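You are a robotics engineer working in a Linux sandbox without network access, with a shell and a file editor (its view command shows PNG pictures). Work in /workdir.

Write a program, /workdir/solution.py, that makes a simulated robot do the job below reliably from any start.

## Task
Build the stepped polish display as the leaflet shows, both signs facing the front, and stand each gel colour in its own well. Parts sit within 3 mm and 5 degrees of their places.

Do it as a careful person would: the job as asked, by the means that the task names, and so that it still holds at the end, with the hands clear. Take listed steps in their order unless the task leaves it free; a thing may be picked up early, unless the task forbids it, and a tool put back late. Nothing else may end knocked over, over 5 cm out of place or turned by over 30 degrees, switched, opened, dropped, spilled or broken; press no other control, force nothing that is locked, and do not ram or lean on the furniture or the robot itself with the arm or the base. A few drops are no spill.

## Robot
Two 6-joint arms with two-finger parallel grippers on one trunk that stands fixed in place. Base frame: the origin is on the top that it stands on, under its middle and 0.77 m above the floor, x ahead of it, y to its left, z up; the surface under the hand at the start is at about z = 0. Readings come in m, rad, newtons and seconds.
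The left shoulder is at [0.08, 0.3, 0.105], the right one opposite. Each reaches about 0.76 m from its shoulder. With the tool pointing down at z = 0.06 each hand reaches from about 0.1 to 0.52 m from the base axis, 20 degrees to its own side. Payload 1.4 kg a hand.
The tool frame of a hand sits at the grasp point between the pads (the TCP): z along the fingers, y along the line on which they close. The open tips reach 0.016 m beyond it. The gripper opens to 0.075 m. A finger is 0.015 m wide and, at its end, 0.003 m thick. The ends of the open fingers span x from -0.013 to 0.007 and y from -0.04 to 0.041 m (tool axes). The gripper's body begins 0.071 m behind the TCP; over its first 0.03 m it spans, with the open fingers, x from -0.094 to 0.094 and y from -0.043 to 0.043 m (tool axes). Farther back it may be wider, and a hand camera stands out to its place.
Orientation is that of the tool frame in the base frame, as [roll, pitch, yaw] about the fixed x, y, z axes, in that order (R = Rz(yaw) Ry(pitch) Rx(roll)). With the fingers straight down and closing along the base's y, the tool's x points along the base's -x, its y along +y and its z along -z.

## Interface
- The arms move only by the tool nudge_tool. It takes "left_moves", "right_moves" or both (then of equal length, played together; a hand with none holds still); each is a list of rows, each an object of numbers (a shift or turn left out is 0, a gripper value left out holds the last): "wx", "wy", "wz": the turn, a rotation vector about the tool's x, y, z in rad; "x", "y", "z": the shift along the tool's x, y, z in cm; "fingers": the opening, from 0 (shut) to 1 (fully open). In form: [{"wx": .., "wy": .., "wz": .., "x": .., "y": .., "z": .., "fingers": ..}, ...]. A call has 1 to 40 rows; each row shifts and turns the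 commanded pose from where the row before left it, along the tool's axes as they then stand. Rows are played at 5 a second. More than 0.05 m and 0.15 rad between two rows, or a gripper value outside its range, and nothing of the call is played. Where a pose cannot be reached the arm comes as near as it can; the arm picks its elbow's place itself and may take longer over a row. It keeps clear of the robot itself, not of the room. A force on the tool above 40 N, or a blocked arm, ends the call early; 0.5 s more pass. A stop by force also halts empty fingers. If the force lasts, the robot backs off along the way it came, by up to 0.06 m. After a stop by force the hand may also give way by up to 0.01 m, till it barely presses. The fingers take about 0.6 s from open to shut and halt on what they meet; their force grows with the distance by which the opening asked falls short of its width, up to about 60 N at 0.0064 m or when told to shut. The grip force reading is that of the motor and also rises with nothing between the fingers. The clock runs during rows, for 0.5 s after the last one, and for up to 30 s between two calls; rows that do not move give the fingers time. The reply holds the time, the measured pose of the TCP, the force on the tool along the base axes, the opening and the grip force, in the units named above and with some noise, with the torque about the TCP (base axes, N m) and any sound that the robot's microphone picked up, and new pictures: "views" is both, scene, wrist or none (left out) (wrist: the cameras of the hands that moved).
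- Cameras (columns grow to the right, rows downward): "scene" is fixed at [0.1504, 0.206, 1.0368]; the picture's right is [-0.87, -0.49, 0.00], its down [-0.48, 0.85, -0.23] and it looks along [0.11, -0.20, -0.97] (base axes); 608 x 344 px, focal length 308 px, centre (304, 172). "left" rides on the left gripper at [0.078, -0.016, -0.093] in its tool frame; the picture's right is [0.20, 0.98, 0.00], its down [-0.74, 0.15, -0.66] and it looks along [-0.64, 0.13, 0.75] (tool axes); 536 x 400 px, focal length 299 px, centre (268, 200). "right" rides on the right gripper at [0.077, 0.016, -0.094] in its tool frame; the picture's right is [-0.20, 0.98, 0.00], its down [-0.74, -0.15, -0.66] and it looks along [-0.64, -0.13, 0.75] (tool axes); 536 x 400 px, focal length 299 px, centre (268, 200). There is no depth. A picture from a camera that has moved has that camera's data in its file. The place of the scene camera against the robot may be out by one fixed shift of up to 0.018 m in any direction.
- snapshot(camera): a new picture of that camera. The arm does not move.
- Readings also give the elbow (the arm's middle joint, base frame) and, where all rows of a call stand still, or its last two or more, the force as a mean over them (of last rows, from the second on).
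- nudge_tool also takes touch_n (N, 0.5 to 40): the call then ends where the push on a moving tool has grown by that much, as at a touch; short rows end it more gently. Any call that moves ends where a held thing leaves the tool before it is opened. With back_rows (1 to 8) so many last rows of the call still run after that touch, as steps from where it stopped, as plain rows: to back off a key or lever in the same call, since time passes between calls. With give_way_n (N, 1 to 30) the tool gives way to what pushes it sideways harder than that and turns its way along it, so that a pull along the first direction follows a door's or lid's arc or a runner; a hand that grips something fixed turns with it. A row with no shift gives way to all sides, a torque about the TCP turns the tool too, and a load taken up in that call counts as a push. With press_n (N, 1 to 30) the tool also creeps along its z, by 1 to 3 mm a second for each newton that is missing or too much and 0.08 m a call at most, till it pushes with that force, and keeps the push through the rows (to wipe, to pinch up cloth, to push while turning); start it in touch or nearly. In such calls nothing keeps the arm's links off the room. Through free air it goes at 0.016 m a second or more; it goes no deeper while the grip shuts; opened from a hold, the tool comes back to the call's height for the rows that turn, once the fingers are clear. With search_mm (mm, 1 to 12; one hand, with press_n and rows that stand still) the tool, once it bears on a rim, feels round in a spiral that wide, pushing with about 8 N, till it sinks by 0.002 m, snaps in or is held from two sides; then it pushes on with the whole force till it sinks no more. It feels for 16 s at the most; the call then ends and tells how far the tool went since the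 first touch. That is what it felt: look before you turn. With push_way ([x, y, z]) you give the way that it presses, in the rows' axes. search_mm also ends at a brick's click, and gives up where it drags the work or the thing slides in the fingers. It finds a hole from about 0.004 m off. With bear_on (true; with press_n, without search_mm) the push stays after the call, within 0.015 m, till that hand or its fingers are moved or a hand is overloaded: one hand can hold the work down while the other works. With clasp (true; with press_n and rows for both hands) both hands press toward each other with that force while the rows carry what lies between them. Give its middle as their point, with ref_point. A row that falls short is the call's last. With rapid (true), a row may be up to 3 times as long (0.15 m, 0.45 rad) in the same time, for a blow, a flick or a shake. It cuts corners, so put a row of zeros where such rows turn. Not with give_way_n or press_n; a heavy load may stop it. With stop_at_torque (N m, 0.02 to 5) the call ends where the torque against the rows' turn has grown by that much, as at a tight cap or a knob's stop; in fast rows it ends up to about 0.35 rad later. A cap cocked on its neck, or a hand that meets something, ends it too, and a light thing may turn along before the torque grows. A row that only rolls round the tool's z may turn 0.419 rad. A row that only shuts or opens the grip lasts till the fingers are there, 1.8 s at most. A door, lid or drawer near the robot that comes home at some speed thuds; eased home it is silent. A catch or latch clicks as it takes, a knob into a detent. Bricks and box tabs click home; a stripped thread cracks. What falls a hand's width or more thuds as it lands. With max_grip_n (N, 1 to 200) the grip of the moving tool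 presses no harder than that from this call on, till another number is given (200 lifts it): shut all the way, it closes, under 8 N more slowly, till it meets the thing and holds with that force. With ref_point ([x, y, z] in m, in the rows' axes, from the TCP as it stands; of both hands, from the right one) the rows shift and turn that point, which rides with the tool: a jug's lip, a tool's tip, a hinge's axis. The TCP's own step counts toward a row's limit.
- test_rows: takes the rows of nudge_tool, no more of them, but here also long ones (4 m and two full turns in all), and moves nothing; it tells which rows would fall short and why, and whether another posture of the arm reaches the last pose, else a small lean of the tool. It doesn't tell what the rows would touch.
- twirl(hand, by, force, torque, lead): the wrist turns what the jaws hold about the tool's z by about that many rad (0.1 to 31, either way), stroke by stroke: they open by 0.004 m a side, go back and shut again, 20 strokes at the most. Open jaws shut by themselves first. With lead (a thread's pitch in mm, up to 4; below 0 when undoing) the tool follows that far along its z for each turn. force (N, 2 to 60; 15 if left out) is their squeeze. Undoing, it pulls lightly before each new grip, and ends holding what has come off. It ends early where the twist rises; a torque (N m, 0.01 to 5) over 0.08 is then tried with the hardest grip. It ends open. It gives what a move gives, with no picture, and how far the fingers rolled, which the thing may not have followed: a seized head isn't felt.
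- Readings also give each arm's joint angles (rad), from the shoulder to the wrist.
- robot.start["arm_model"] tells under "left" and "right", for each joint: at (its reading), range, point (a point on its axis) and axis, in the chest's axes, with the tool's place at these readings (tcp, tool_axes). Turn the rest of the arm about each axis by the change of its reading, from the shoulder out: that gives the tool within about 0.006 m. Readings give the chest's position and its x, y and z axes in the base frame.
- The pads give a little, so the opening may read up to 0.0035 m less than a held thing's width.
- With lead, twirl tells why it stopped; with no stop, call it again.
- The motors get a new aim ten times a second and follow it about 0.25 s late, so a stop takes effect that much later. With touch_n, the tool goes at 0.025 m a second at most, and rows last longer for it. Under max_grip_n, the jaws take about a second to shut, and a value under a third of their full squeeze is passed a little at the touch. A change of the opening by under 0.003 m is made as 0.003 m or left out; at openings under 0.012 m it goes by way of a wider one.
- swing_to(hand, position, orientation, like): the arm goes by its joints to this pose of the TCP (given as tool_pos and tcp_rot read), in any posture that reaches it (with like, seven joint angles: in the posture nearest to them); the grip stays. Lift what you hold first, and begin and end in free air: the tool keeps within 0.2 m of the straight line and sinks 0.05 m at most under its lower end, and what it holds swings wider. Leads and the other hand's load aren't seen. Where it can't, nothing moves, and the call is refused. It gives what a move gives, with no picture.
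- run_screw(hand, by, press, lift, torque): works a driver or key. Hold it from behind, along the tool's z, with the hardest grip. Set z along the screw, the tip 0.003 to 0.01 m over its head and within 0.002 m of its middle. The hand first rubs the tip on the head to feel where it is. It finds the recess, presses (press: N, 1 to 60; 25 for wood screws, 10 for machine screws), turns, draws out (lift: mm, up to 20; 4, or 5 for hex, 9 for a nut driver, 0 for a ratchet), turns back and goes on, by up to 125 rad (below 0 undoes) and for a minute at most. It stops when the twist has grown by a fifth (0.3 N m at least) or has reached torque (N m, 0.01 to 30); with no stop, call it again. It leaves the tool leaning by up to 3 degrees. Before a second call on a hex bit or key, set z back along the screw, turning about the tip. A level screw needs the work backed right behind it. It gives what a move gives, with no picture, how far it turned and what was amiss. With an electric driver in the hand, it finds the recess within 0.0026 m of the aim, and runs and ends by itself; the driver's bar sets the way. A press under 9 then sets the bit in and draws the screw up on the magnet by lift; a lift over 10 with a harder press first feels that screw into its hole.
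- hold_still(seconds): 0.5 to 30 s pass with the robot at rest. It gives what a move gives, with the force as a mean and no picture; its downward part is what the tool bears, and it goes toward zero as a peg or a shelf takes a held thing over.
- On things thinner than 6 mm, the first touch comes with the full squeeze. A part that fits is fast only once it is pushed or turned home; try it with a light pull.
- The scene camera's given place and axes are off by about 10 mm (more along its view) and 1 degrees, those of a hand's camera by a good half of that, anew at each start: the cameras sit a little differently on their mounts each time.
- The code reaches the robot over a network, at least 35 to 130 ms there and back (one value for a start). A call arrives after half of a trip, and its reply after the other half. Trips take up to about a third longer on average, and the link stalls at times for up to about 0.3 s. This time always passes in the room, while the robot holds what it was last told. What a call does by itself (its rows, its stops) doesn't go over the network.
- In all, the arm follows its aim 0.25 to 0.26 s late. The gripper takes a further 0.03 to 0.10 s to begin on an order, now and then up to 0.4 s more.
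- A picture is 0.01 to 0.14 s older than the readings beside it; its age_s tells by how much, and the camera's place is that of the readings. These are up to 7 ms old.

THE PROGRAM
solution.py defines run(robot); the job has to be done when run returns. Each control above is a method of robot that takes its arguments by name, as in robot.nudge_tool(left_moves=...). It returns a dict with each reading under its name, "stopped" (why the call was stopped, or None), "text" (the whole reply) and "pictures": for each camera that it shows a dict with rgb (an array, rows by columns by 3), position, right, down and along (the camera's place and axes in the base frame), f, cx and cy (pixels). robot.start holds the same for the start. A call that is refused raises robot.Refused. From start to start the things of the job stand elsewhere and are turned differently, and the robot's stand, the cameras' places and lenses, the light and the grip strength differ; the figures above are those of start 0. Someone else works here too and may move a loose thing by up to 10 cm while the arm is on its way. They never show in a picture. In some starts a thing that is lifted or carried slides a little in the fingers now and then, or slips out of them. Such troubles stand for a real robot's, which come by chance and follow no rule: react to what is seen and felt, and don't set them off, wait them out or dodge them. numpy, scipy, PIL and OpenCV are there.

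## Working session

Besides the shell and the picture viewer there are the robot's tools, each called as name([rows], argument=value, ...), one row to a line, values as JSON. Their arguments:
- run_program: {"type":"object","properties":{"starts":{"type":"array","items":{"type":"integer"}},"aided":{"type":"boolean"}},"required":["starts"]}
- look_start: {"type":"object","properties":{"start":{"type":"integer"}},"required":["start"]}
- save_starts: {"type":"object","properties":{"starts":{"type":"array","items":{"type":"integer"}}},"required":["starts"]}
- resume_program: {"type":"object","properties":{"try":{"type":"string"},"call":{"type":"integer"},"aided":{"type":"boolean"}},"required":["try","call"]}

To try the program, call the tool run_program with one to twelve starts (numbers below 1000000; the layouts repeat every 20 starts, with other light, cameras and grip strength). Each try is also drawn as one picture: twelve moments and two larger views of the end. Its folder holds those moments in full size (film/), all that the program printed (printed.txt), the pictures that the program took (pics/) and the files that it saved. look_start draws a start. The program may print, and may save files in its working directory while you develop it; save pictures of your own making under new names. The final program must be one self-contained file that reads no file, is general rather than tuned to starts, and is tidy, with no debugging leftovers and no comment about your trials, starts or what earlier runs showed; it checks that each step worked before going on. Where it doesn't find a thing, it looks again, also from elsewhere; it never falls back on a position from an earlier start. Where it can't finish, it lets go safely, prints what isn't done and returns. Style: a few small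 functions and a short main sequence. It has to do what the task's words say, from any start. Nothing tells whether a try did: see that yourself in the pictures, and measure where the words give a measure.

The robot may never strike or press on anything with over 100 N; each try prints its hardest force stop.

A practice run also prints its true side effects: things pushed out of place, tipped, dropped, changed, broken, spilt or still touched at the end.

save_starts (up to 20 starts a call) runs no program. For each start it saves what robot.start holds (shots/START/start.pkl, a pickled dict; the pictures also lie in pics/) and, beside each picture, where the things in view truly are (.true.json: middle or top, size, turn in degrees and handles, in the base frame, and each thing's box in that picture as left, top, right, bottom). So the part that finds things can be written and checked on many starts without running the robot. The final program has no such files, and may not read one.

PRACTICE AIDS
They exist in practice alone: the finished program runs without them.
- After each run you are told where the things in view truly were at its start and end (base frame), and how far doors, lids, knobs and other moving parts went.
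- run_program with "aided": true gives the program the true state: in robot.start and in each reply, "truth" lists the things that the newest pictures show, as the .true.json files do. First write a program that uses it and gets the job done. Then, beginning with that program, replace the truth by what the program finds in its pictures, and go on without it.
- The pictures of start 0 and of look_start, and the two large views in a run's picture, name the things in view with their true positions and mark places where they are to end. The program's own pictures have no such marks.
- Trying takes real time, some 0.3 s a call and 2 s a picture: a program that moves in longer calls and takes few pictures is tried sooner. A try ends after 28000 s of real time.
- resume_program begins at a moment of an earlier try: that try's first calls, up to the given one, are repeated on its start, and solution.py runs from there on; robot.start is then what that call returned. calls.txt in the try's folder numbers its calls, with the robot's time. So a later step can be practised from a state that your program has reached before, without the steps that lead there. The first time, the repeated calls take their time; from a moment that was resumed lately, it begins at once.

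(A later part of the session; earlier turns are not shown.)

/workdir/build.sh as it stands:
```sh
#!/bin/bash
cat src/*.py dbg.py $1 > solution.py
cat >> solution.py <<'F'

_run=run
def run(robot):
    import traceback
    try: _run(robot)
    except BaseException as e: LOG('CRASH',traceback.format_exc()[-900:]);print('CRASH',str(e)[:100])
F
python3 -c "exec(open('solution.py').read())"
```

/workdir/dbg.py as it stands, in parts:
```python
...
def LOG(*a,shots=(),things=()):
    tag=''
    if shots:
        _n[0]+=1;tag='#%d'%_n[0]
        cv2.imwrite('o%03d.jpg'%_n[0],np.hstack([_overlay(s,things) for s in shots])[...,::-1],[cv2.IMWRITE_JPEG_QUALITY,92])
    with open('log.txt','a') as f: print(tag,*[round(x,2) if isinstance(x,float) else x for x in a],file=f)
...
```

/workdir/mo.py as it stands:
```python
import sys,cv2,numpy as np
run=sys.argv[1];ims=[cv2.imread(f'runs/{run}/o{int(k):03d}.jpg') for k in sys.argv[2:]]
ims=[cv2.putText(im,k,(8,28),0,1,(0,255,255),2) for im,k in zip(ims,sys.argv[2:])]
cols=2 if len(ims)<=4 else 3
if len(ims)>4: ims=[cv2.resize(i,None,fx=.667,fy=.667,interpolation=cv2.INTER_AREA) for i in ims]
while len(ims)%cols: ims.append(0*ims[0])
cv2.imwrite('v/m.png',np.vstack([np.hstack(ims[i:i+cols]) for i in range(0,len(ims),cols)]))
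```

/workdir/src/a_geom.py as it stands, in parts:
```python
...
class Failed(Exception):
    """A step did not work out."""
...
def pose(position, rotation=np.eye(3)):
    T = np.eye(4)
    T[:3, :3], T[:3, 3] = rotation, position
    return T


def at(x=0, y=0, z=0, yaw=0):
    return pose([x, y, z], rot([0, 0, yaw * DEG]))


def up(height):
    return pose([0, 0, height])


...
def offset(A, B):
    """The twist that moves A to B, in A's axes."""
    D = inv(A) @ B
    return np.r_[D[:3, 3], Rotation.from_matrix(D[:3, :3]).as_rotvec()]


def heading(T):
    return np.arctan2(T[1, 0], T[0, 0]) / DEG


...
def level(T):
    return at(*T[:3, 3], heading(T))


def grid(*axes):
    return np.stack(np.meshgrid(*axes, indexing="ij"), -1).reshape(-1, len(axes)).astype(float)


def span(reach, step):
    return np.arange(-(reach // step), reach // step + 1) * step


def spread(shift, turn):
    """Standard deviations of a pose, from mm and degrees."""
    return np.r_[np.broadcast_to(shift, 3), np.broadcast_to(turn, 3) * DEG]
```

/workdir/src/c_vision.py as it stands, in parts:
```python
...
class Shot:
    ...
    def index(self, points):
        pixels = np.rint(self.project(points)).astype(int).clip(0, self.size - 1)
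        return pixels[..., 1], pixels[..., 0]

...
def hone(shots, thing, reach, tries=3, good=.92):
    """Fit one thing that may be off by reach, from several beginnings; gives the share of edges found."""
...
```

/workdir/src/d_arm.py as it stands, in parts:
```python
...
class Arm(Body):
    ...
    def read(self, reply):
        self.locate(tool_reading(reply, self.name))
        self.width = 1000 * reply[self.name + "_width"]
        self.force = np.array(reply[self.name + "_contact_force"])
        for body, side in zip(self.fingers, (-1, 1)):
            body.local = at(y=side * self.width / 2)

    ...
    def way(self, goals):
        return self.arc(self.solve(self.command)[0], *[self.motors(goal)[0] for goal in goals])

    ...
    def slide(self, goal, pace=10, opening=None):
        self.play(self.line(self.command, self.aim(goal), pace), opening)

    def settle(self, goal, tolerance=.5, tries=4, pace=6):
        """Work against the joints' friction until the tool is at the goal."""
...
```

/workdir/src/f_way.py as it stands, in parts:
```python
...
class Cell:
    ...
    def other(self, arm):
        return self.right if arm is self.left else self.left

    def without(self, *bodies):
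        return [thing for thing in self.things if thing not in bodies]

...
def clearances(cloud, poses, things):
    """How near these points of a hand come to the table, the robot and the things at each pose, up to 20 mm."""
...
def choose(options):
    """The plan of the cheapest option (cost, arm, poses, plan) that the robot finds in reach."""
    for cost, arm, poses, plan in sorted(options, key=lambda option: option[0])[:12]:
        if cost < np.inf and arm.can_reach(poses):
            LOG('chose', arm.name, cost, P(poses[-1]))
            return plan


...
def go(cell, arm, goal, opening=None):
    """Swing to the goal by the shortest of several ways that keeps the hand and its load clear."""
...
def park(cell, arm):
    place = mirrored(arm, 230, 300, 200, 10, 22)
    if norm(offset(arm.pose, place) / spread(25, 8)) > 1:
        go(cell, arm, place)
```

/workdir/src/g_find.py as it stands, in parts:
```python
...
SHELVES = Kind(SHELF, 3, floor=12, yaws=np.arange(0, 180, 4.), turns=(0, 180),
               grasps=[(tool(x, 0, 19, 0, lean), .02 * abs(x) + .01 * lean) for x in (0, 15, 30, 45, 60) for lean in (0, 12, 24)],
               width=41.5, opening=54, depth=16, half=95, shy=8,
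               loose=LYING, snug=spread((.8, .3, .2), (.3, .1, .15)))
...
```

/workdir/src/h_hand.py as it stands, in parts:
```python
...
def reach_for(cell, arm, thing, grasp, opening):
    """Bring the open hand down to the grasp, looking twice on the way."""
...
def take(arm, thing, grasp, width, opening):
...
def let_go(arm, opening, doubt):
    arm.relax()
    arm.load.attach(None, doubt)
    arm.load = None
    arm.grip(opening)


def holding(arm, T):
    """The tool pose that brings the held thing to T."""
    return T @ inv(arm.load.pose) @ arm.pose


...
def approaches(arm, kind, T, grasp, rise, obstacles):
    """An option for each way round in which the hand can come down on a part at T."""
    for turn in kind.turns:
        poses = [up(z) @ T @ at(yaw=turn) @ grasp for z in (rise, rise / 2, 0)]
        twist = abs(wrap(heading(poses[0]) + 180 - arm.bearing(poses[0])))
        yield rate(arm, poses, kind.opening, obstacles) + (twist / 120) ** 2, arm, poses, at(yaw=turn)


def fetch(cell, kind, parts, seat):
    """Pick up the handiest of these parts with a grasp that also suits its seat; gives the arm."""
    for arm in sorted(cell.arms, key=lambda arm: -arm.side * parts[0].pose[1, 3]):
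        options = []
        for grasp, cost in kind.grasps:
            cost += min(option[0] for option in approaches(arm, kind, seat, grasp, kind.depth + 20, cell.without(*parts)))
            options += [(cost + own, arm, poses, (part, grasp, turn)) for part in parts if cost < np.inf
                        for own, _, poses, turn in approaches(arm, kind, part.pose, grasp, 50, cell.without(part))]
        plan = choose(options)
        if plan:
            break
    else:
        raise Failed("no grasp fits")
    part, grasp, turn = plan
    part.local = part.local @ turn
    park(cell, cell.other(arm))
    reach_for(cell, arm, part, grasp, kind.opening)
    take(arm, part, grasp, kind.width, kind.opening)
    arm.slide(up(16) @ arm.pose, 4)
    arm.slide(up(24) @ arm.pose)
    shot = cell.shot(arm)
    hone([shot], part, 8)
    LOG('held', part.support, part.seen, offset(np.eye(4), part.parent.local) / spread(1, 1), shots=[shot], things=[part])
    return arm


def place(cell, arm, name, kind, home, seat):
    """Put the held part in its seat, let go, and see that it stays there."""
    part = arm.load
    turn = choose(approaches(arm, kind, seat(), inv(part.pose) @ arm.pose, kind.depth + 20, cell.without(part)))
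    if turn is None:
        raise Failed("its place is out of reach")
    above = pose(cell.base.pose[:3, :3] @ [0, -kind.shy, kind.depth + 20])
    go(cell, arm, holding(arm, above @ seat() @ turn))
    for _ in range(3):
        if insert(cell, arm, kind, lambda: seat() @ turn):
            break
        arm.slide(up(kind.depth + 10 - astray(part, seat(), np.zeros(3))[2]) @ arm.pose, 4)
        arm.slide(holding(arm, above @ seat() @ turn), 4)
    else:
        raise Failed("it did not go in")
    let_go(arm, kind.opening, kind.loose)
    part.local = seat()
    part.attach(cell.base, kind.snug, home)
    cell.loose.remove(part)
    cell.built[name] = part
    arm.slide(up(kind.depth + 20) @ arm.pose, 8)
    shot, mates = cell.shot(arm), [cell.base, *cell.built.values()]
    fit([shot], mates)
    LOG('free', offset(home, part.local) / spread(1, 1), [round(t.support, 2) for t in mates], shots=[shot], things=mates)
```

run_program(starts=[10])

```text
start 10: the program ran to its end; ended at 556 s after 362 calls; force stops 0; side effects: none; picture: runs/025_start10/film.png
truly, at the start (base frame, m): display base middle [0.293, 0.039, 0.008], turned -80.0 degrees; header sign middle [0.282, -0.462, 0.029], turned 179.0 degrees; price sign middle [0.381, 0.318, 0.022], turned -89.0 degrees; bottle shelf middle [0.176, 0.319, 0.02], turned -88.0 degrees; bottle shelf middle [0.249, 0.317, 0.02], turned -90.0 degrees; bottle shelf middle [0.322, 0.314, 0.02], turned -89.0 degrees; side panel middle [0.291, -0.412, 0.087], turned -91.0 degrees; side panel middle [0.292, -0.362, 0.087], turned -91.0 degrees; pink gel polish middle [0.313, -0.225, 0.04], turned 7.0 degrees; red gel polish middle [0.188, -0.272, 0.04], turned -90.0 degrees; orange gel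 polish middle [0.356, -0.167, 0.04], turned -173.0 degrees; yellow gel polish middle [0.246, -0.214, 0.04], turned -90.0 degrees; green gel polish middle [0.362, -0.272, 0.04], turned -90.0 degrees; teal gel polish middle [0.188, -0.156, 0.04], turned -90.0 degrees; blue gel polish middle [0.24, -0.259, 0.04], turned 104.0 degrees; purple gel polish middle [0.362, -0.214, 0.04], turned -90.0 degrees
truly, at the end (base frame, m): display base middle [0.254, 0.031, 0.008], turned -90.0 degrees; header sign middle [0.282, -0.462, 0.029], turned 179.0 degrees; price sign middle [0.381, 0.318, 0.022], turned -89.0 degrees; bottle shelf middle [0.176, 0.319, 0.02], turned -88.0 degrees; bottle shelf middle [0.205, 0.031, 0.034], turned 90.0 degrees; bottle shelf middle [0.251, 0.031, 0.059], turned 90.0 degrees; side panel middle [0.263, 0.126, 0.089], turned -90.0 degrees; side panel middle [0.261, -0.064, 0.089], turned -90.0 degrees; pink gel polish middle [0.313, -0.225, 0.04], turned 7.0 degrees; red gel polish middle [0.188, -0.272, 0.04], turned -90.0 degrees; orange gel polish middle [0.356, -0.167, 0.04], turned -173.0 degrees; yellow gel polish middle [0.246, -0.214, 0.04], turned -90.0 degrees; green gel polish middle [0.362, -0.272, 0.04], turned -90.0 degrees; teal gel polish middle [0.188, -0.156, 0.04], turned -90.0 degrees; blue gel polish middle [0.24, -0.259, 0.04], turned 104.0 degrees; purple gel polish middle [0.362, -0.214, 0.04], turned -90.0 degrees
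CRASH no grasp fits
```

```bash
cd /workdir && cat runs/025_start10/log.txt | cut -c1-160 | grep -v '^   [a-zA-Z]' | head -150
```

```text
 calibration [1.02 1.07 1.15 1.33 0.74 1.07 0.89 0.95 1.03 0.62 0.96 1.16]
#1 found 
#2 found 
 chose left -2.8 (263.0 139.2 25.0 y180.0 t180.0)
#3 reach (292.5 40.0 0.0 y-79.9 t0.0) 1.0 147
#4 reach (293.2 39.7 0.0 y-79.9 t0.0) 1.0 128
 take 21.4 [-0.53 -0.02 -0.64 -0.06  0.04  0.09]
 ===== left side panel
 chose right -5.65 (279.4 -410.6 52.0 y178.6 t150.0)
#5 reach (291.0 -411.8 4.0 y-91.6 t0.2) 0.94 167
#6 reach (291.3 -411.6 4.0 y-91.5 t0.1) 0.97 185
 take 5.6 [ 0.44  0.49  0.04 -0.16  0.1   0.16]
#7 held 0.95 145 [-1.48 -0.04  0.33  0.13 -0.62 -0.05]
 chose right -2.69 (249.7 128.3 53.6 y179.7 t150.6)
#8 align [ 1.14 -3.96 26.07 -0.64 -0.38  0.2 ] [0.98, 0.95]
#9 align [ 0.77 -5.78 19.34 -3.35 -0.25  0.15] [1.0, 0.94]
     peck [ 0.03 -0.4  -4.77] [1.4 3.6 1.2]
     peck [-0.69 -0.71 -3.28] [ 0.4 -0.1 -1.3]
#10 free [-0.01  0.05  0.05  0.   -0.07  0.01] [1.0, 0.93]
 ===== right side panel
 chose right -4.4 (280.5 -360.4 51.9 y178.5 t150.0)
#11 reach (292.4 -361.4 3.9 y-91.7 t0.1) 0.94 162
#12 reach (292.7 -361.3 3.9 y-91.6 t0.3) 0.88 176
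 take 5.6 [ 0.12  0.52  0.54  0.16 -0.08 -0.07]
#13 held 0.86 145 [-1.08  0.03 -0.13 -0.12  0.26 -0.04]
 chose right -2.82 (252.8 -63.0 53.3 y179.6 t149.7)
#14 align [ 2.14  0.48 27.72 -0.38 -0.12  0.6 ] [1.0, 0.0, 0.92]
#15 align [ 2.63 -4.48 18.92 -3.03 -0.26 -0.07] [0.97, 0.0, 0.92]
     peck [-0.92  0.37 -3.06] [ 0.4 -0.4  0.1]
     peck [-0.65 -0.07 -4.82] [1.1 0.9 0.2]
#16 free [ 0.    0.01  0.03  0.01 -0.02  0.04] [1.0, 0.0, 0.89]
 ===== front shelf
 chose left -5.45 (249.1 317.5 31.0 y-90.6 t180.0)
#17 reach (248.0 317.3 12.0 y89.6 t0.0) 0.99 251
#18 reach (248.3 317.2 12.0 y89.5 t0.0) 0.99 241
 take 41.8 [-0.17  0.07  0.45  0.09  0.08 -0.25]
#19 held 0.93 169 [ 0.27 -0.01 -0.64  0.01  0.01  0.35]
 chose left -2.94 (206.8 32.5 44.4 y89.9 t180.0)
#20 align [ 0.24 -7.13 34.07 -0.44 -0.21  0.01] [1.0, 0.0, 1.0, 0.97]
#21 align [ 1.98 -3.08 25.66 -0.03  1.83  0.17] [0.99, 0.0, 0.75, 0.96]
     peck [2.66 0.62 0.84] [-0.8 -1.1  1.6]
     peck [1.66 0.4  0.51] [-0.1 -0.8  2.3]
     peck [ 1.13 -0.22  0.43] [-0.5 -0.4  1.8]
     peck [-0.62  0.26 -0.95] [-0.6 -0.1 -1.5]
     peck [-2.54  0.1  -3.31] [ 0.6 -0.4 -0.8]
     peck [-1.24  0.65 -4.76] [-1.1  0.2 -1.9]
#22 free [ 0.14 -0.33  0.1   0.11  0.   -0.15] [1.0, 0.0, 0.75, 1.0]
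 ===== middle shelf
 chose left -5.38 (321.9 314.9 31.0 y-89.1 t180.0)
#23 reach (321.5 314.0 12.0 y90.9 t0.0) 0.99 248
#24 reach (321.5 314.4 12.0 y90.9 t0.0) 0.98 240
 take 41.8 [-0.01  0.25  0.38 -0.21  0.05  0.01]
#25 held 0.95 169 [-0.39 -0.02 -0.27  0.01 -0.1  -0.01]
 chose left -2.91 (252.0 32.6 69.7 y89.6 t179.9)
#26 align [-0.51 -7.23 33.63 -0.32 -0.29  0.11] [1.0, 0.0, 0.35, 0.99, 0.96]
#27 align [ 1.52 -2.33 24.96  0.17  2.    0.14] [1.0, 0.0, 0.3, 0.99, 0.96]
     peck [1.83 0.54 0.35] [ 1.1 -0.5  2.2]
     peck [2.33 0.16 0.33] [ 1.1 -1.1  4. ]
     peck [1.04 0.14 0.13] [0.6 0.4 2.7]
     peck [-0.16  1.02 -1.94] [ 0.3  0.  -0.8]
     peck [-0.69  1.11 -4.75] [ 0.8 -1.2  0.1]
#28 free [-0.04  0.4   0.09 -0.02  0.02 -0.11] [1.0, 0.0, 0.87, 0.85, 0.99]
 ===== back shelf
 FAILED build no grasp fits
#29 locate (255.0 32.1 0.0 y-90.5 t0.0) 0.94 260
#30 found 
#31 found 
 ===== back shelf
 FAILED build no grasp fits
#32 locate (254.6 32.1 0.0 y-90.5 t0.0) 0.92 264
#33 found 
#34 found 
 ===== back shelf
 FAILED build no grasp fits
#35 locate (254.9 32.2 0.0 y-90.6 t0.0) 0.95 266
#36 found 
#37 found 
 ===== back shelf
 FAILED build no grasp fits
 CRASH Traceback (most recent call last):
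  File "solution.py", line 1408, in run
    try: _run(robot)
         ~~~~^^^^^^^
  File "solution.py", line 1375, in run
    persist(cell, build, *step)
    ~~~~~~~^^^^^^^^^^^^^^^^^^^^
  File "solution.py", line 1365, in persist
    raise reason
  File "solution.py", line 1361, in persist
    return action(cell, *arguments)
  File "solution.py", line 1326, in build
    arm = fetch(cell, kind, find(cell, kind, name if kind is BOTTLES else None), seat())
  File "solution.py", line 1139, in fetch
    raise Failed("no grasp fits")
<run_path>.Failed: no grasp fits
```

```bash
cd /workdir && python3 - <<'E'
s=open('src/g_find.py').read()
s=s.replace(".02 * abs(x) + .01 * lean) for x in (0, 15, 30, 45, 60) for lean in (0, 12, 24)],",".02 * abs(x) + .01 * lean)\n                       for x in (-21, 0, 21, 42, 63) for lean in (0, 12, 24)],")
open('src/g_find.py','w').write(s)
s=open('src/h_hand.py').read()
a=s.index('def fetch(');b=s.index('def place(')
s=s[:a]+'''def plan_grasp(cell, kind, parts, seat):
    """The handiest of these parts, with an arm and a grasp that also suit the seat."""
    for arm in sorted(cell.arms, key=lambda arm: -arm.side * parts[0].pose[1, 3]):
        options = []
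        for grasp, cost in kind.grasps:
            cost += min(way[0] for way in approaches(arm, kind, seat, grasp, kind.depth + 20, cell.without(*parts)))
            options += [(cost + own, arm, poses, (arm, part, turn, grasp)) for part in parts if cost < np.inf
                        for own, _, poses, turn in approaches(arm, kind, part.pose, grasp, 50, cell.without(part))]
        plan = choose(options)
        if plan:
            return plan


def pick_up(cell, kind, arm, part, turn, grasp):
    part.local = part.local @ turn
    park(cell, cell.other(arm))
    reach_for(cell, arm, part, grasp, kind.opening)
    take(arm, part, grasp, kind.width, kind.opening)
    arm.slide(up(16) @ arm.pose, 4)
    arm.slide(up(24) @ arm.pose)
    shot = cell.shot(arm)
    hone([shot], part, 8)
    LOG('held', part.support, part.seen, offset(np.eye(4), part.parent.local) / spread(1, 1), shots=[shot], things=[part])
    return arm


def set_down(cell, arm, kind, spot):
    """Stand the held part on a free spot."""
    part = arm.load
    go(cell, arm, holding(arm, up(30) @ spot))
    arm.settle(holding(arm, up(10) @ spot), 1, 2)
    arm.slide(holding(arm, up(-1) @ spot), 3)
    let_go(arm, kind.opening, kind.loose)
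    part.local = at(*part.pose[:2, 3], spot[2, 3], heading(part.pose))
    arm.slide(up(40) @ arm.pose, 8)


def fetch(cell, kind, parts, seat):
    """Pick up one of these parts for the seat, moving it first if it lies awkwardly; gives the arm."""
    plan = plan_grasp(cell, kind, parts, seat)
    if not plan:
        part = parts[0]
        for shift in sorted(grid(span(90, 45), span(90, 45), [0]), key=lambda v: norm(v - [45, 0, 0]))[:9]:
            spot = pose(shift) @ level(part.pose)
            if shift.any() and min(clearances(part.shape.cloud, [up(9) @ spot], cell.without(part))) > 12:
                plan = plan_grasp(cell, kind, [part], spot)
                if plan:
                    set_down(cell, pick_up(cell, kind, *plan), kind, spot @ plan[2])
                    plan = plan_grasp(cell, kind, [part], seat)
                    break
    if not plan:
        raise Failed("no grasp fits")
    return pick_up(cell, kind, *plan)


'''+s[b:]
open('src/h_hand.py','w').write(s)
E
./build.sh empty.py
```

```text
(no output)
```

run_program(starts=[10])

```text
start 10: the program ran to its end; ended at 1095 s after 846 calls; force stops 0; side effects: none; picture: runs/026_start10/film.png
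truly, at the start (base frame, m): display base middle [0.293, 0.039, 0.008], turned -80.0 degrees; header sign middle [0.282, -0.462, 0.029], turned 179.0 degrees; price sign middle [0.381, 0.318, 0.022], turned -89.0 degrees; bottle shelf middle [0.176, 0.319, 0.02], turned -88.0 degrees; bottle shelf middle [0.249, 0.317, 0.02], turned -90.0 degrees; bottle shelf middle [0.322, 0.314, 0.02], turned -89.0 degrees; side panel middle [0.291, -0.412, 0.087], turned -91.0 degrees; side panel middle [0.292, -0.362, 0.087], turned -91.0 degrees; pink gel polish middle [0.313, -0.225, 0.04], turned 7.0 degrees; red gel polish middle [0.188, -0.272, 0.04], turned -90.0 degrees; orange gel polish middle [0.356, -0.167, 0.04], turned -173.0 degrees; yellow gel polish middle [0.246, -0.214, 0.04], turned -90.0 degrees; green gel polish middle [0.362, -0.272, 0.04], turned -90.0 degrees; teal gel polish middle [0.188, -0.156, 0.04], turned -90.0 degrees; blue gel polish middle [0.24, -0.259, 0.04], turned 104.0 degrees; purple gel polish middle [0.362, -0.214, 0.04], turned -90.0 degrees
truly, at the end (base frame, m): display base middle [0.255, 0.031, 0.008], turned -90.0 degrees; header sign middle [0.333, 0.035, 0.176], turned -90.0 degrees; price sign middle [0.168, 0.031, 0.024], turned -90.0 degrees; bottle shelf middle [0.298, 0.031, 0.084], turned 90.0 degrees; bottle shelf middle [0.207, 0.031, 0.034], turned 90.0 degrees; bottle shelf middle [0.253, 0.031, 0.059], turned 90.0 degrees; side panel middle [0.264, 0.126, 0.088], turned -90.0 degrees; side panel middle [0.263, -0.064, 0.088], turned -90.0 degrees; red gel polish middle [0.188, -0.272, 0.04], turned -90.0 degrees; orange gel polish middle [0.356, -0.167, 0.04], turned -173.0 degrees; yellow gel polish middle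 [0.246, -0.214, 0.04], turned -90.0 degrees; teal gel polish middle [0.252, 0.052, 0.091], turned -106.0 degrees; blue gel polish middle [0.252, 0.011, 0.091], turned 134.0 degrees; purple gel polish middle [0.251, -0.032, 0.091], turned -106.0 degrees; white gel polish middle [0.298, 0.095, 0.116], turned -136.0 degrees; grey gel polish middle [0.299, 0.051, 0.116], turned -121.0 degrees
CRASH no grasp fits
```

```bash
cd /workdir && cat runs/026_start10/log.txt | cut -c1-160 | grep -v '^   [a-zA-Z]' | sed -n '/back shelf/,$p' | head -130
```

```text
 ===== back shelf
 chose left -4.24 (174.5 382.6 31.0 y-88.6 t180.0)
#29 reach (175.8 319.5 12.0 y91.6 t0.0) 1.0 159
#30 reach (175.9 319.5 12.0 y91.5 t0.0) 0.99 166
 take 41.5 [ 0.2  -0.22 -0.29  0.1   0.05  0.14]
#31 held 0.96 139 [-0.21 -0.08  0.49  0.02 -0.09 -0.14]
 chose left -5.26 (220.6 319.2 31.0 y-88.6 t168.0)
#32 reach (219.0 319.4 12.0 y91.7 t0.0) 1.0 235
#33 reach (219.2 319.6 12.0 y91.9 t0.0) 1.0 250
 take 41.8 [-0.53  0.48  0.35  0.17 -0.04  0.15]
#34 held 0.97 234 [ 0.28 -0.04 -0.3   0.04 -0.02  0.12]
 chose left -2.88 (298.0 31.0 94.8 y89.8 t168.0)
#35 align [ -2.93 -12.09  31.5   -0.28   0.14  -0.06] [1.0, 0.0, 0.83, 1.0, 0.98, 0.98]
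#36 align [ 3.28 -5.98 24.64 -0.06  2.25 -0.29] [1.0, 0.0, 0.55, 0.98, 0.97, 0.97]
     peck [3.11 1.26 0.32] [ 0.5 -0.3  1.3]
     peck [-0.72 -0.44 -2.57] [0.7 0.7 0. ]
     peck [-1.17 -0.5  -4.84] [ 0.7 -0.6 -0.8]
#37 free [ 0.32  0.18  0.27  0.09 -0.03  0.03] [1.0, 0.0, 0.75, 0.99, 0.95, 1.0]
 ===== header sign
#38 found 
 chose right -4.95 (281.2 -461.2 50.0 y177.8 t145.0)
#39 reach (279.1 -461.4 4.0 y178.4 t1.1) 0.97 109
#40 reach (278.1 -463.3 4.0 y178.7 t0.9) 0.93 123
 take 3.1 [-0.43  0.29 -0.76  0.03 -0.25 -0.08]
#41 held 0.89 136 [-0.7  -0.07  0.24 -0.04 -0.29 -0.09]
 chose right -2.7 (331.9 29.3 196.8 y-90.5 t145.3)
#42 align [ 4.56  0.13 38.38 -0.18 -0.33 -0.34] [0.4, 0.96, 0.0, 0.0, 0.95, 1.0, 0.99]
#43 align [ 0.75  0.33 30.    0.02 -2.32  0.02] [0.6, 0.96, 0.0, 0.4, 1.0, 1.0, 0.93]
     peck [-0.18 -0.25 -5.36] [ 0.5  0.9 -0.1]
     peck [ 0.11  0.36 -5.28] [-1.5 -0.8 -1.8]
#44 align [-2.02 -0.65 41.72  0.56  0.23  0.46] [0.2, 0.98, 0.0, 0.0, 0.8, 1.0, 0.96]
#45 align [ 0.32  2.35 30.39  0.   -1.98 -0.22] [0.55, 0.95, 0.0, 0.15, 1.0, 1.0, 0.94]
     peck [ 0.5  -0.96 -4.58] [0.9 1.7 0.1]
     peck [ 0.83  1.4  -2.04] [0.4 1.8 3. ]
#46 free [ 0.25  0.07 -0.02  0.07  0.   -0.01] [0.0, 0.93, 0.0, 0.0, 0.85, 1.0, 0.99]
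 ===== price sign
 chose left -4.22 (381.2 318.1 39.8 y90.5 t179.7)
#47 reach (381.1 317.6 3.9 y-89.5 t1.0) 0.79 80
#48 reach (381.7 316.2 3.8 y-90.1 t0.0) 0.8 85
 take 3.1 [-0.37  0.5  -1.34  0.2   0.05 -0.08]
#49 held 0.8 75 [ 2.44 -0.01  0.86  0.25  0.12  0.07]
 chose left -1.82 (167.6 30.7 42.9 y90.0 t179.7)
#50 align [ 0.14 -6.   28.46  0.41 -0.45 -0.19] [0.77, 0.0, 0.45, 0.97, 0.95, 0.97, 0.0, 0.96]
#51 align [-1.56 -2.   19.17  0.3   4.03 -0.19] [0.61, 0.0, 0.25, 0.98, 0.94, 0.74, 0.0, 0.95]
     peck [ 0.78  0.19 -0.87] [-0.3 -0.8  3.5]
     peck [-0.01 -0.54 -3.08] [-0.3 -0.5  0.2]
     peck [-0.8  -0.09 -5.  ] [ 0.4 -0.8 -0.4]
#52 free [-0.18  0.11 -0.01 -3.6  -0.11  0.04] [0.66, 0.0, 0.86, 0.98, 0.92, 1.0, 0.0, 0.47]
 ===== white
 chose right -3.55 (244.8 -153.6 63.9 y-135.0 t145.0)
#53 reach (244.1 -155.3 4.0 y45.0 t0.0) 0.8 92
#54 reach (245.8 -154.9 4.0 y45.0 t0.0) 0.77 125
 take 17.0 [-0.08 -0.67  0.13 -0.32 -0.18  0.02]
#55 held 0.81 90 [-2.67 -0.01  2.35  0.01  0.78 -0.01]
 chose right -1.64 (296.7 94.5 140.5 y179.6 t144.2)
#56 align [-6.94 -1.29 31.07 -0.3  -0.93  0.32] [0.0, 0.96, 0.91, 0.0, 0.2, 0.96, 0.88, 0.0, 0.71]
#57 align [-1.95 -2.26 15.79 -0.29 -1.45  0.17] [0.0, 0.93, 0.95, 0.0, 0.9, 0.95, 0.8, 0.0, 0.73]
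     peck [ 0.29 -0.32 -6.19] [ 0.5  1.2 -0.4]
#58 free [-0.24 -0.7  -0.19  0.35  0.18  0.  ] [0.0, 0.98, 0.95, 0.0, 0.0, 0.98, 0.87, 0.0, 0.66]
 ===== grey
 chose right -3.69 (303.4 -270.7 63.6 y-150.0 t145.0)
#59 reach (301.2 -272.0 3.8 y30.0 t0.0) 0.8 90
#60 reach (303.0 -272.1 3.8 y30.0 t0.0) 0.7 130
 take 17.4 [ 0.86  0.46  0.43 -0.32 -0.04  0.14]
#61 held 0.79 96 [-1.68  0.03  1.1  -0.    0.47  0.  ]
 chose right -1.77 (297.4 51.6 139.8 y179.8 t144.5)
#62 align [-6.75 -2.88 30.62 -0.19 -0.35  0.18] [0.0, 0.99, 0.91, 0.0, 0.25, 0.94, 0.98, 0.0, 0.68, 0.79]
#63 align [-2.97 -1.65 18.26 -0.06 -0.36  0.21] [0.0, 0.99, 0.91, 0.0, 0.6, 0.94, 0.98, 0.0, 0.74, 0.83]
     peck [ 0.77 -0.53 -5.19] [-0.3  0.7  0.6]
#64 free [ 0.5   0.11 -0.12  0.07  0.26  0.  ] [0.0, 0.99, 0.88, 0.0, 0.0, 0.93, 0.96, 0.0, 0.68, 0.79]
 ===== brown
 chose right -3.42 (187.3 -211.8 63.9 y150.0 t145.0)
#65 reach (187.5 -213.5 3.9 y-30.0 t0.0) 0.89 90
#66 reach (187.1 -213.0 3.9 y-30.0 t0.0) 0.87 127
 take 17.4 [-0.17 -0.06 -0.22 -0.18 -0.03  0.15]
#67 held 0.74 100 [-0.14  0.03  0.54 -0.   -0.    0.  ]
 chose right -1.52 (299.1 10.5 140.2 y179.7 t145.0)
#68 align [-0.65 -3.75 28.05 -0.96  0.37 -0.28] [0.0, 1.0, 0.98, 0.0, 0.0, 0.92, 0.99, 0.0, 0.74, 0.8, 0.89]
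#69 align [-1.84 -3.08 16.79 -0.45  0.06  0.17] [0.0, 1.0, 0.95, 0.0, 0.65, 0.91, 0.99, 0.0, 0.65, 0.86, 0.9]
     peck [ 0.05  1.44 -0.69] [-0.1  0.3  2.1]
     peck [-0.47  1.05 -0.83] [-0.4  0.4  3.8]
     peck [ 0.24 -0.19 -0.37] [-0.5  0.6  3.4]
     peck [ 0.54  1.34 -0.68] [-0.5  0.2  1.7]
     peck [-1.04  0.34 -0.39] [-0.3  0.7  3.3]
     peck [ 0.84 -0.69 -0.37] [0.  1.3 2.7]
     peck [ 0.12  0.1  -0.51] [-0.7  1.3  2.8]
     peck [-0.61 -0.58 -0.49] [-0.3  1.1  3.9]
     peck [ 0.74  0.39 -0.57] [0.3 1.2 2. ]
     peck [-1.11  0.63 -0.6 ] [1.2 0.1 2.7]
     peck [ 0.66 -0.51 -0.52] [-0.2  0.6  3.2]
     peck [ 0.28  0.71 -0.7 ] [ 0.  -0.3  1.2]
     peck [-0.99 -0.07 -0.56] [ 0.9 -0.1  2.5]
     peck [ 0.8   0.11 -0.65] [0.  0.4 2.4]
     peck [-0.61  0.82 -0.7 ] [0.3 0.9 1.9]
     peck [-0.67 -1.64 -0.34] [0.2 0.6 1.2]
     peck [ 1.19  1.62 -0.65] [-0.1 -0.7  2. ]
     peck [-0.78  0.94 -0.77] [0.3 1.2 3.6]
     peck [ 0.28 -0.95 -0.48] [0.6 0.6 3.4]
     peck [-0.    2.13 -0.37] [1.6 1.6 3.5]
#70 align [-6.27  1.82 29.46  0.3   0.4   0.19] [0.0, 0.99, 0.94, 0.0, 0.05, 0.93, 0.99, 0.0, 0.73, 0.8, 0.9]
#71 align [-4.18  2.27 17.86  0.11  0.1   0.36] [0.0, 0.98, 0.98, 0.0, 0.7, 0.94, 0.99, 0.0, 0.37, 0.81, 0.86]
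     peck [ 1.81  0.32 -3.29] [-0.2  0.  -1. ]
#72 free [ 0.36 -0.39 -0.27  0.05  0.13  0.  ] [0.0, 1.0, 0.97, 0.0, 0.0, 0.98, 0.99, 0.0, 0.77, 0.84, 0.82]
 ===== black
 chose right -3.76 (303.9 -154.4 63.7 y-150.0 t145.0)
#73 reach (304.5 -154.9 3.7 y30.0 t0.0) 0.74 94
#74 reach (307.5 -154.0 2.7 y30.0 t0.0) 0.82 130
 take 17.0 [ 0.58  0.19  0.54 -0.   -0.13 -0.19]
#75 held 0.84 92 [-1.71  0.09 -0.67 -0.18  0.5   0.05]
 chose right -1.54 (297.9 -30.6 138.3 y179.9 t144.5)
#76 align [-9.75 -2.57 30.77 -0.24 -1.86  0.17] [0.0, 0.0, 0.92, 0.0, 0.0, 0.92, 1.0, 0.0, 0.65, 0.87, 0.9, 0.81]
#77 align [-3.19 -2.43 17.66 -0.28 -0.29  0.09] [0.0, 0.0, 0.96, 0.0, 0.0, 0.89, 1.0, 0.0, 0.35, 0.81, 0.88, 0.77]
     peck [ 1.72  3.31 -0.31] [0.3 0.2 1.5]
     peck [ 1.57  2.15 -1.85] [1.6 0.3 0.8]
#78 free [-0.26 -0.37 -0.45  0.15 -0.02  0.  ] [0.0, 0.0, 1.0, 0.0, 0.0, 1.0, 1.0, 0.0, 0.0, 0.83, 0.65, 0.72]
 ===== green
 chose right -5.16 (362.0 -271.2 63.6 y-150.0 t145.0)
#79 reach (362.4 -271.6 3.7 y30.0 t0.0) 0.84 89
#80 reach (363.7 -271.1 2.7 y30.0 t0.0) 0.83 121
 take 17.4 [-0.72  0.03 -0.58 -0.12  0.05 -0.18]
#81 held 0.82 94 [-1.38  0.09  2.26 -0.19  0.36  0.06]
 chose right -2.92 (252.1 93.7 116.0 y-150.3 t144.6)
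#82 align [-10.24   0.8   30.15  -0.73   0.66   0.35] [1.0, 0.95, 0.0, 0.0, 0.96, 0.94, 0.96, 0.0, 0.35, 0.82, 0.85, 0.05, 0.78]
#83 align [-3.61  0.38 18.77 -0.13  0.14  0.1 ] [1.0, 0.96, 0.0, 0.0, 0.89, 0.96, 1.0, 0.0, 0.3, 0.76, 0.83, 0.0, 0.83]
     peck [ 0.92 -0.37 -3.31] [ 0.2  0.  -0.5]
#84 free [ 0.52 -0.23 -0.06 -0.07 -0.11  0.  ] [0.0, 0.93, 0.0, 0.0, 0.95, 0.86, 0.79, 0.0, 0.75, 0.75, 0.76, 0.0, 0.76]
 ===== teal
 chose right -5.07 (187.7 -154.5 64.0 y-150.0 t152.0)
#85 reach (188.6 -155.2 4.0 y30.0 t0.0) 0.79 107
#86 reach (189.6 -154.1 4.0 y30.0 t0.0) 0.88 130
```

```bash
cd /workdir && cat runs/026_start10/log.txt | cut -c1-160 | grep -v '^   [a-zA-Z]' | sed -n '/== teal/,$p' | grep -v peck | head -60; python3 mo.py 026_start10 45 46 52 69 71 77
```

```text
 ===== teal
 chose right -5.07 (187.7 -154.5 64.0 y-150.0 t152.0)
#85 reach (188.6 -155.2 4.0 y30.0 t0.0) 0.79 107
#86 reach (189.6 -154.1 4.0 y30.0 t0.0) 0.88 130
 take 17.4 [ 0.48 -0.2   0.15  0.11  0.06  0.1 ]
#87 held 0.87 95 [-1.87  0.05  0.5  -0.07  0.66  0.03]
 chose right -2.56 (251.7 52.9 114.5 y-165.2 t151.3)
#88 align [-6.85 -1.17 30.75 -0.46 -0.46 -0.03] [0.0, 0.95, 0.91, 0.0, 0.94, 0.95, 0.61, 0.0, 0.8, 0.92, 0.83, 0.82, 0.8, 0.76]
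#89 align [-4.84  0.08 19.23 -0.21  0.46  0.58] [0.0, 1.0, 0.96, 0.0, 0.94, 0.99, 0.64, 0.0, 0.84, 0.97, 0.87, 0.81, 0.8, 0.77]
#90 free [-0.18 -0.52  0.33  0.13 -0.16  0.  ] [0.0, 1.0, 0.95, 0.0, 0.96, 0.98, 0.99, 0.0, 0.6, 0.93, 0.82, 0.79, 0.74, 0.73]
 ===== blue
 chose right -4.94 (239.1 -257.6 64.0 y165.0 t152.0)
#91 reach (240.1 -259.0 3.9 y-15.0 t0.0) 0.86 110
#92 reach (241.8 -259.2 3.9 y-15.0 t0.0) 0.87 130
 take 17.4 [0.   0.24 0.02 0.24 0.01 0.22]
#93 held 0.75 93 [-1.49 -0.01  0.11  0.12  0.75  0.03]
 chose right -2.77 (251.2 11.2 114.3 y-165.2 t151.2)
#94 align [-9.46  0.9  30.88 -0.31  0.64  0.07] [0.0, 0.97, 0.93, 0.0, 0.96, 0.98, 0.98, 0.0, 0.8, 0.95, 0.96, 0.8, 0.82, 0.8, 0.8]
#95 align [-3.86 -0.23 19.21 -0.28  0.12  0.03] [0.0, 0.98, 0.98, 0.0, 0.92, 0.96, 0.98, 0.0, 0.79, 1.0, 0.96, 0.82, 0.83, 0.89, 0.78]
#96 free [-0.23 -0.28  0.23 -0.02 -0.28  0.  ] [0.0, 1.0, 0.92, 0.0, 0.98, 1.0, 0.99, 0.0, 0.81, 0.5, 0.95, 0.76, 0.76, 0.62, 0.75]
 ===== purple
 chose right -5.16 (362.0 -213.0 63.8 y-150.0 t145.0)
#97 reach (360.7 -213.0 3.9 y30.0 t0.0) 0.84 83
#98 reach (361.7 -212.5 3.9 y30.0 t0.0) 0.78 91
 take 17.4 [-0.33  0.52  0.    0.    0.01 -0.07]
#99 held 0.73 67 [-0.3  -0.06  0.91  0.06  0.65 -0.04]
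 chose right -2.89 (252.5 -31.0 115.5 y-165.3 t144.3)
#100 align [-6.34 -1.06 30.99 -0.87  0.06  0.34] [1.0, 0.96, 0.96, 0.0, 0.91, 0.96, 1.0, 0.0, 0.63, 0.9, 0.97, 0.65, 0.88, 0.81, 0.73, 0.81]
#101 align [-1.99 -0.76 19.24 -0.17 -0.01  0.23] [0.95, 1.0, 0.96, 0.0, 0.88, 0.96, 0.99, 0.0, 0.65, 0.83, 0.95, 0.97, 0.82, 0.75, 0.78, 0.9]
#102 free [ 0.2  -0.46  0.14 -0.04 -0.07  0.  ] [0.25, 0.96, 0.9, 0.0, 0.89, 0.94, 1.0, 0.0, 0.68, 0.84, 1.0, 0.88, 0.85, 0.66, 0.75, 0.74]
 ===== pink
 chose right -5.23 (312.1 -223.7 63.7 y-165.0 t152.0)
#103 reach (312.5 -224.3 3.7 y15.0 t0.0) 0.85 107
#104 reach (314.6 -224.0 3.7 y15.0 t0.0) 0.76 130
 take 17.0 [ 0.58 -0.2   0.47 -0.29  0.23 -0.16]
#105 held 0.88 89 [-1.97 -0.12  0.82  0.14  0.36 -0.08]
 chose right -2.79 (205.9 95.6 89.8 y-165.6 t151.6)
#106 align [-8.05 -0.67 31.46 -0.56  0.63  0.28] [0.3, 0.6, 0.95, 0.95, 0.99, 0.98, 0.98, 0.0, 0.31, 0.0, 0.93, 0.8, 0.91, 0.81, 0.72, 0.94, 0.77]
#107 align [-3.02  0.09 17.82 -0.04 -0.13  0.26] [0.35, 0.7, 0.94, 0.91, 0.99, 0.96, 0.0, 0.0, 0.6, 0.0, 1.0, 0.96, 0.93, 0.95, 0.75, 0.95, 0.91]
#108 free [-0.42 -0.35  0.38 -0.11 -0.03  0.  ] [0.2, 0.85, 0.95, 0.95, 0.97, 0.94, 0.89, 0.0, 0.8, 0.0, 1.0, 0.86, 0.94, 0.95, 0.78, 0.96, 0.55]
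 ===== red
 FAILED build no grasp fits
#109 locate (255.7 32.6 0.0 y-90.4 t0.0) 0.77 176
#110 locate (272.5 -3.9 0.0 y-0.5 t0.0) 0.43 231
#111 locate (274.5 -5.7 0.0 y179.5 t0.0) 0.47 245
#112 locate (273.5 33.5 0.0 y178.6 t0.0) 0.54 196
#113 locate (254.8 31.9 0.0 y-90.2 t0.0) 0.93 244
#114 found 
#115 found
 ===== red
 FAILED build no grasp fits
#116 locate (255.2 32.8 0.0 y-90.4 t0.0) 0.69 172
#117 locate (275.8 31.9 0.0 y178.8 t0.0) 0.49 197
#118 locate (247.3 33.5 0.0 y93.4 t0.0) 0.37 182
#119 locate (255.0 32.7 0.0 y-90.6 t0.0) 0.7 172
#120 locate (255.2 32.2 0.0 y-90.1 t0.0) 0.91 244
#121 found 
#122 found
 ===== red
 FAILED build no grasp fits
```

View /workdir/v/m.png

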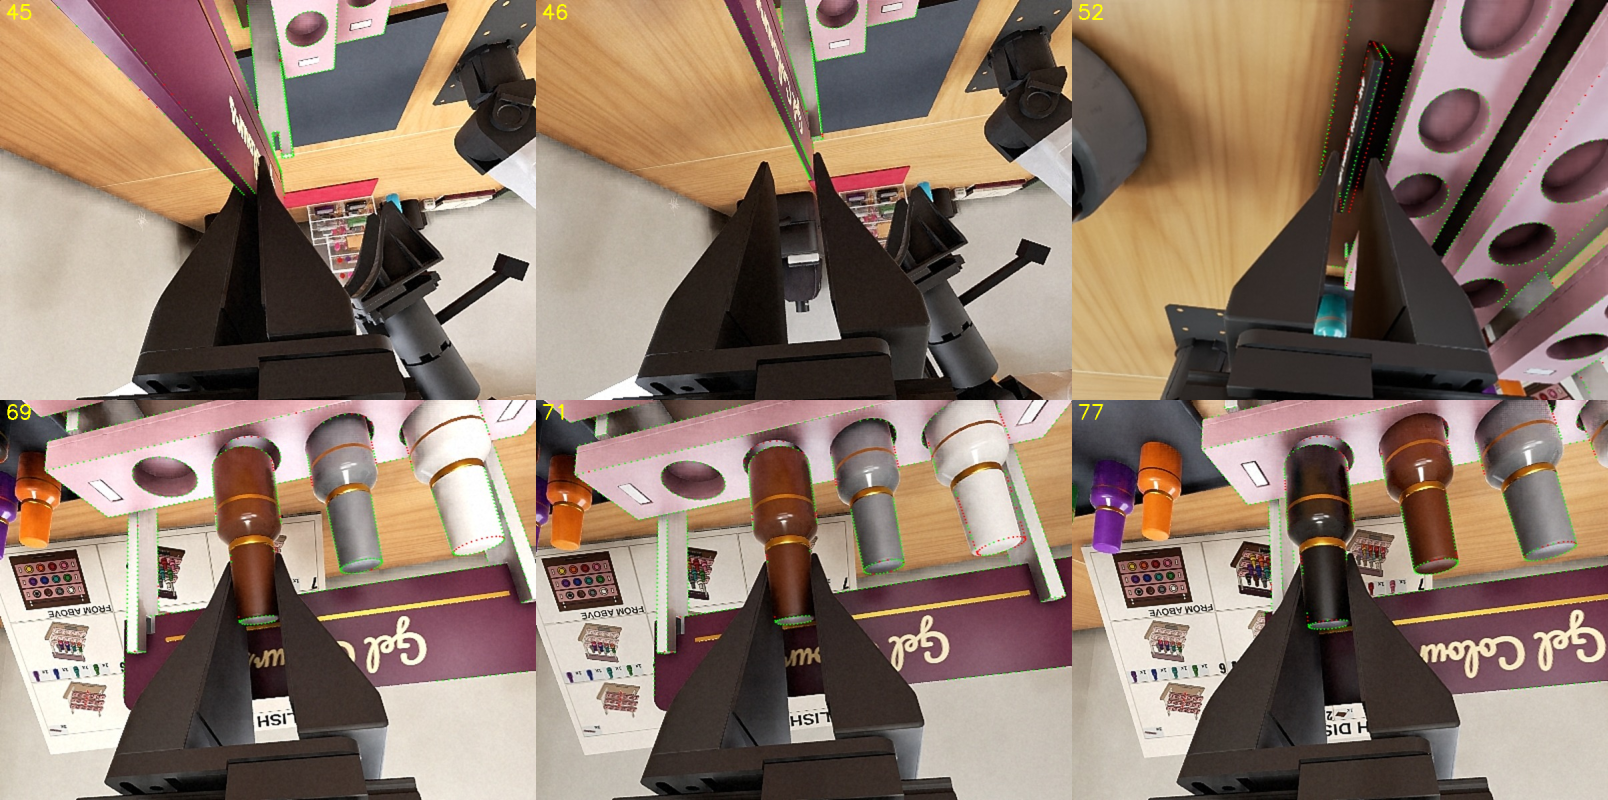

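View /workdir/runs/026_start10/film.png

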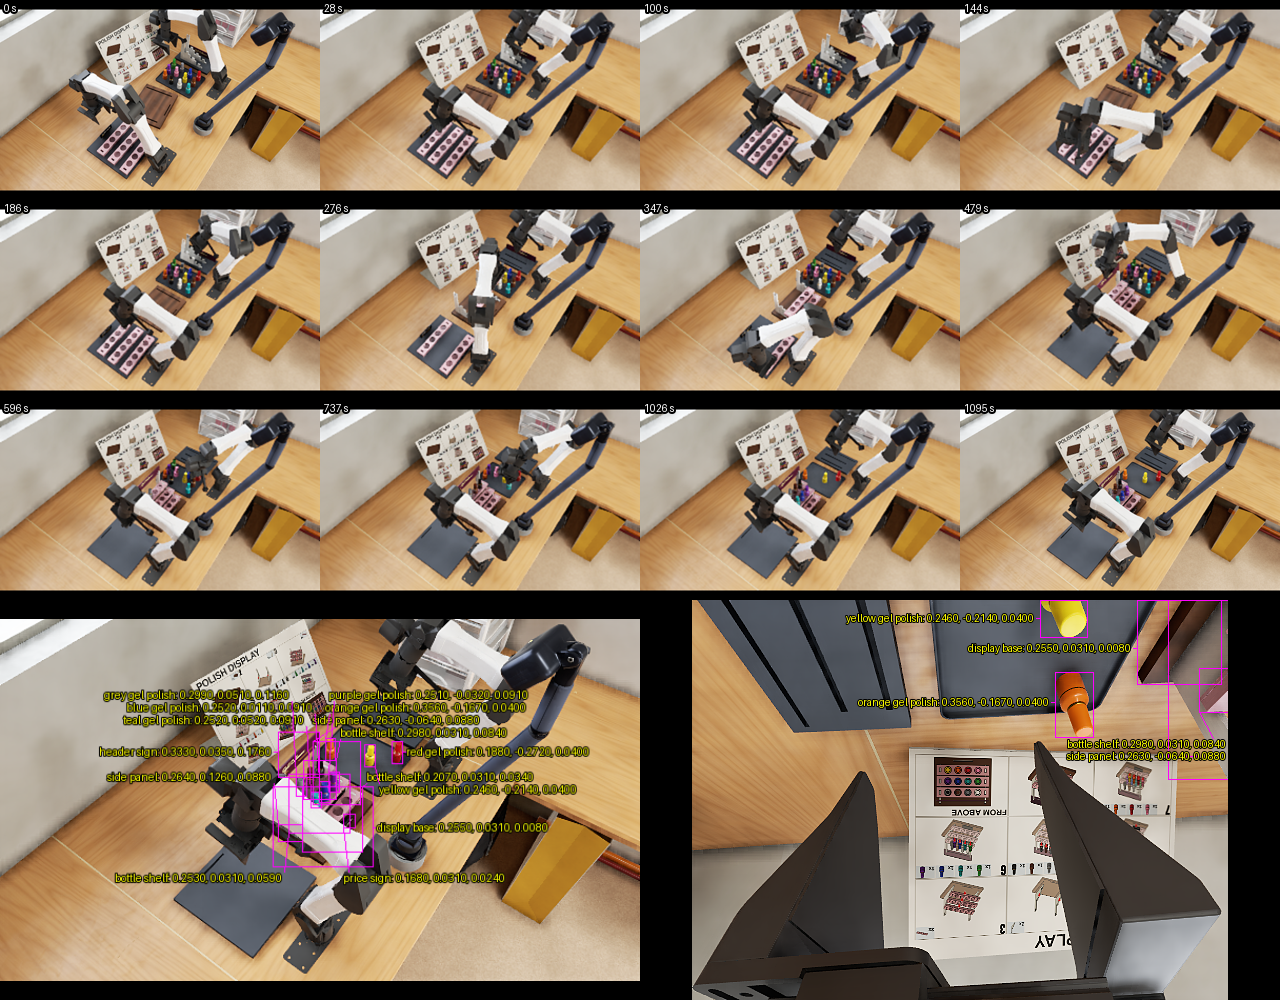

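```bash
cd /workdir && ls runs/026_start10/pics | wc -l; ls runs/026_start10/pics | tail -5; python3 - <<'E'
import cv2,numpy as np
ims=[]
for k in (61,67,87,105):
    im=cv2.imread(f'runs/026_start10/o{k:03d}.jpg')
    ims.append(cv2.resize(im[20:400,280:480],None,fx=2,fy=2,interpolation=cv2.INTER_CUBIC))
cv2.imwrite('v/m.png',np.hstack(ims))
E
```

```text
690
892_left.png
893_left.json
893_left.png
895_left.json
895_left.png
```

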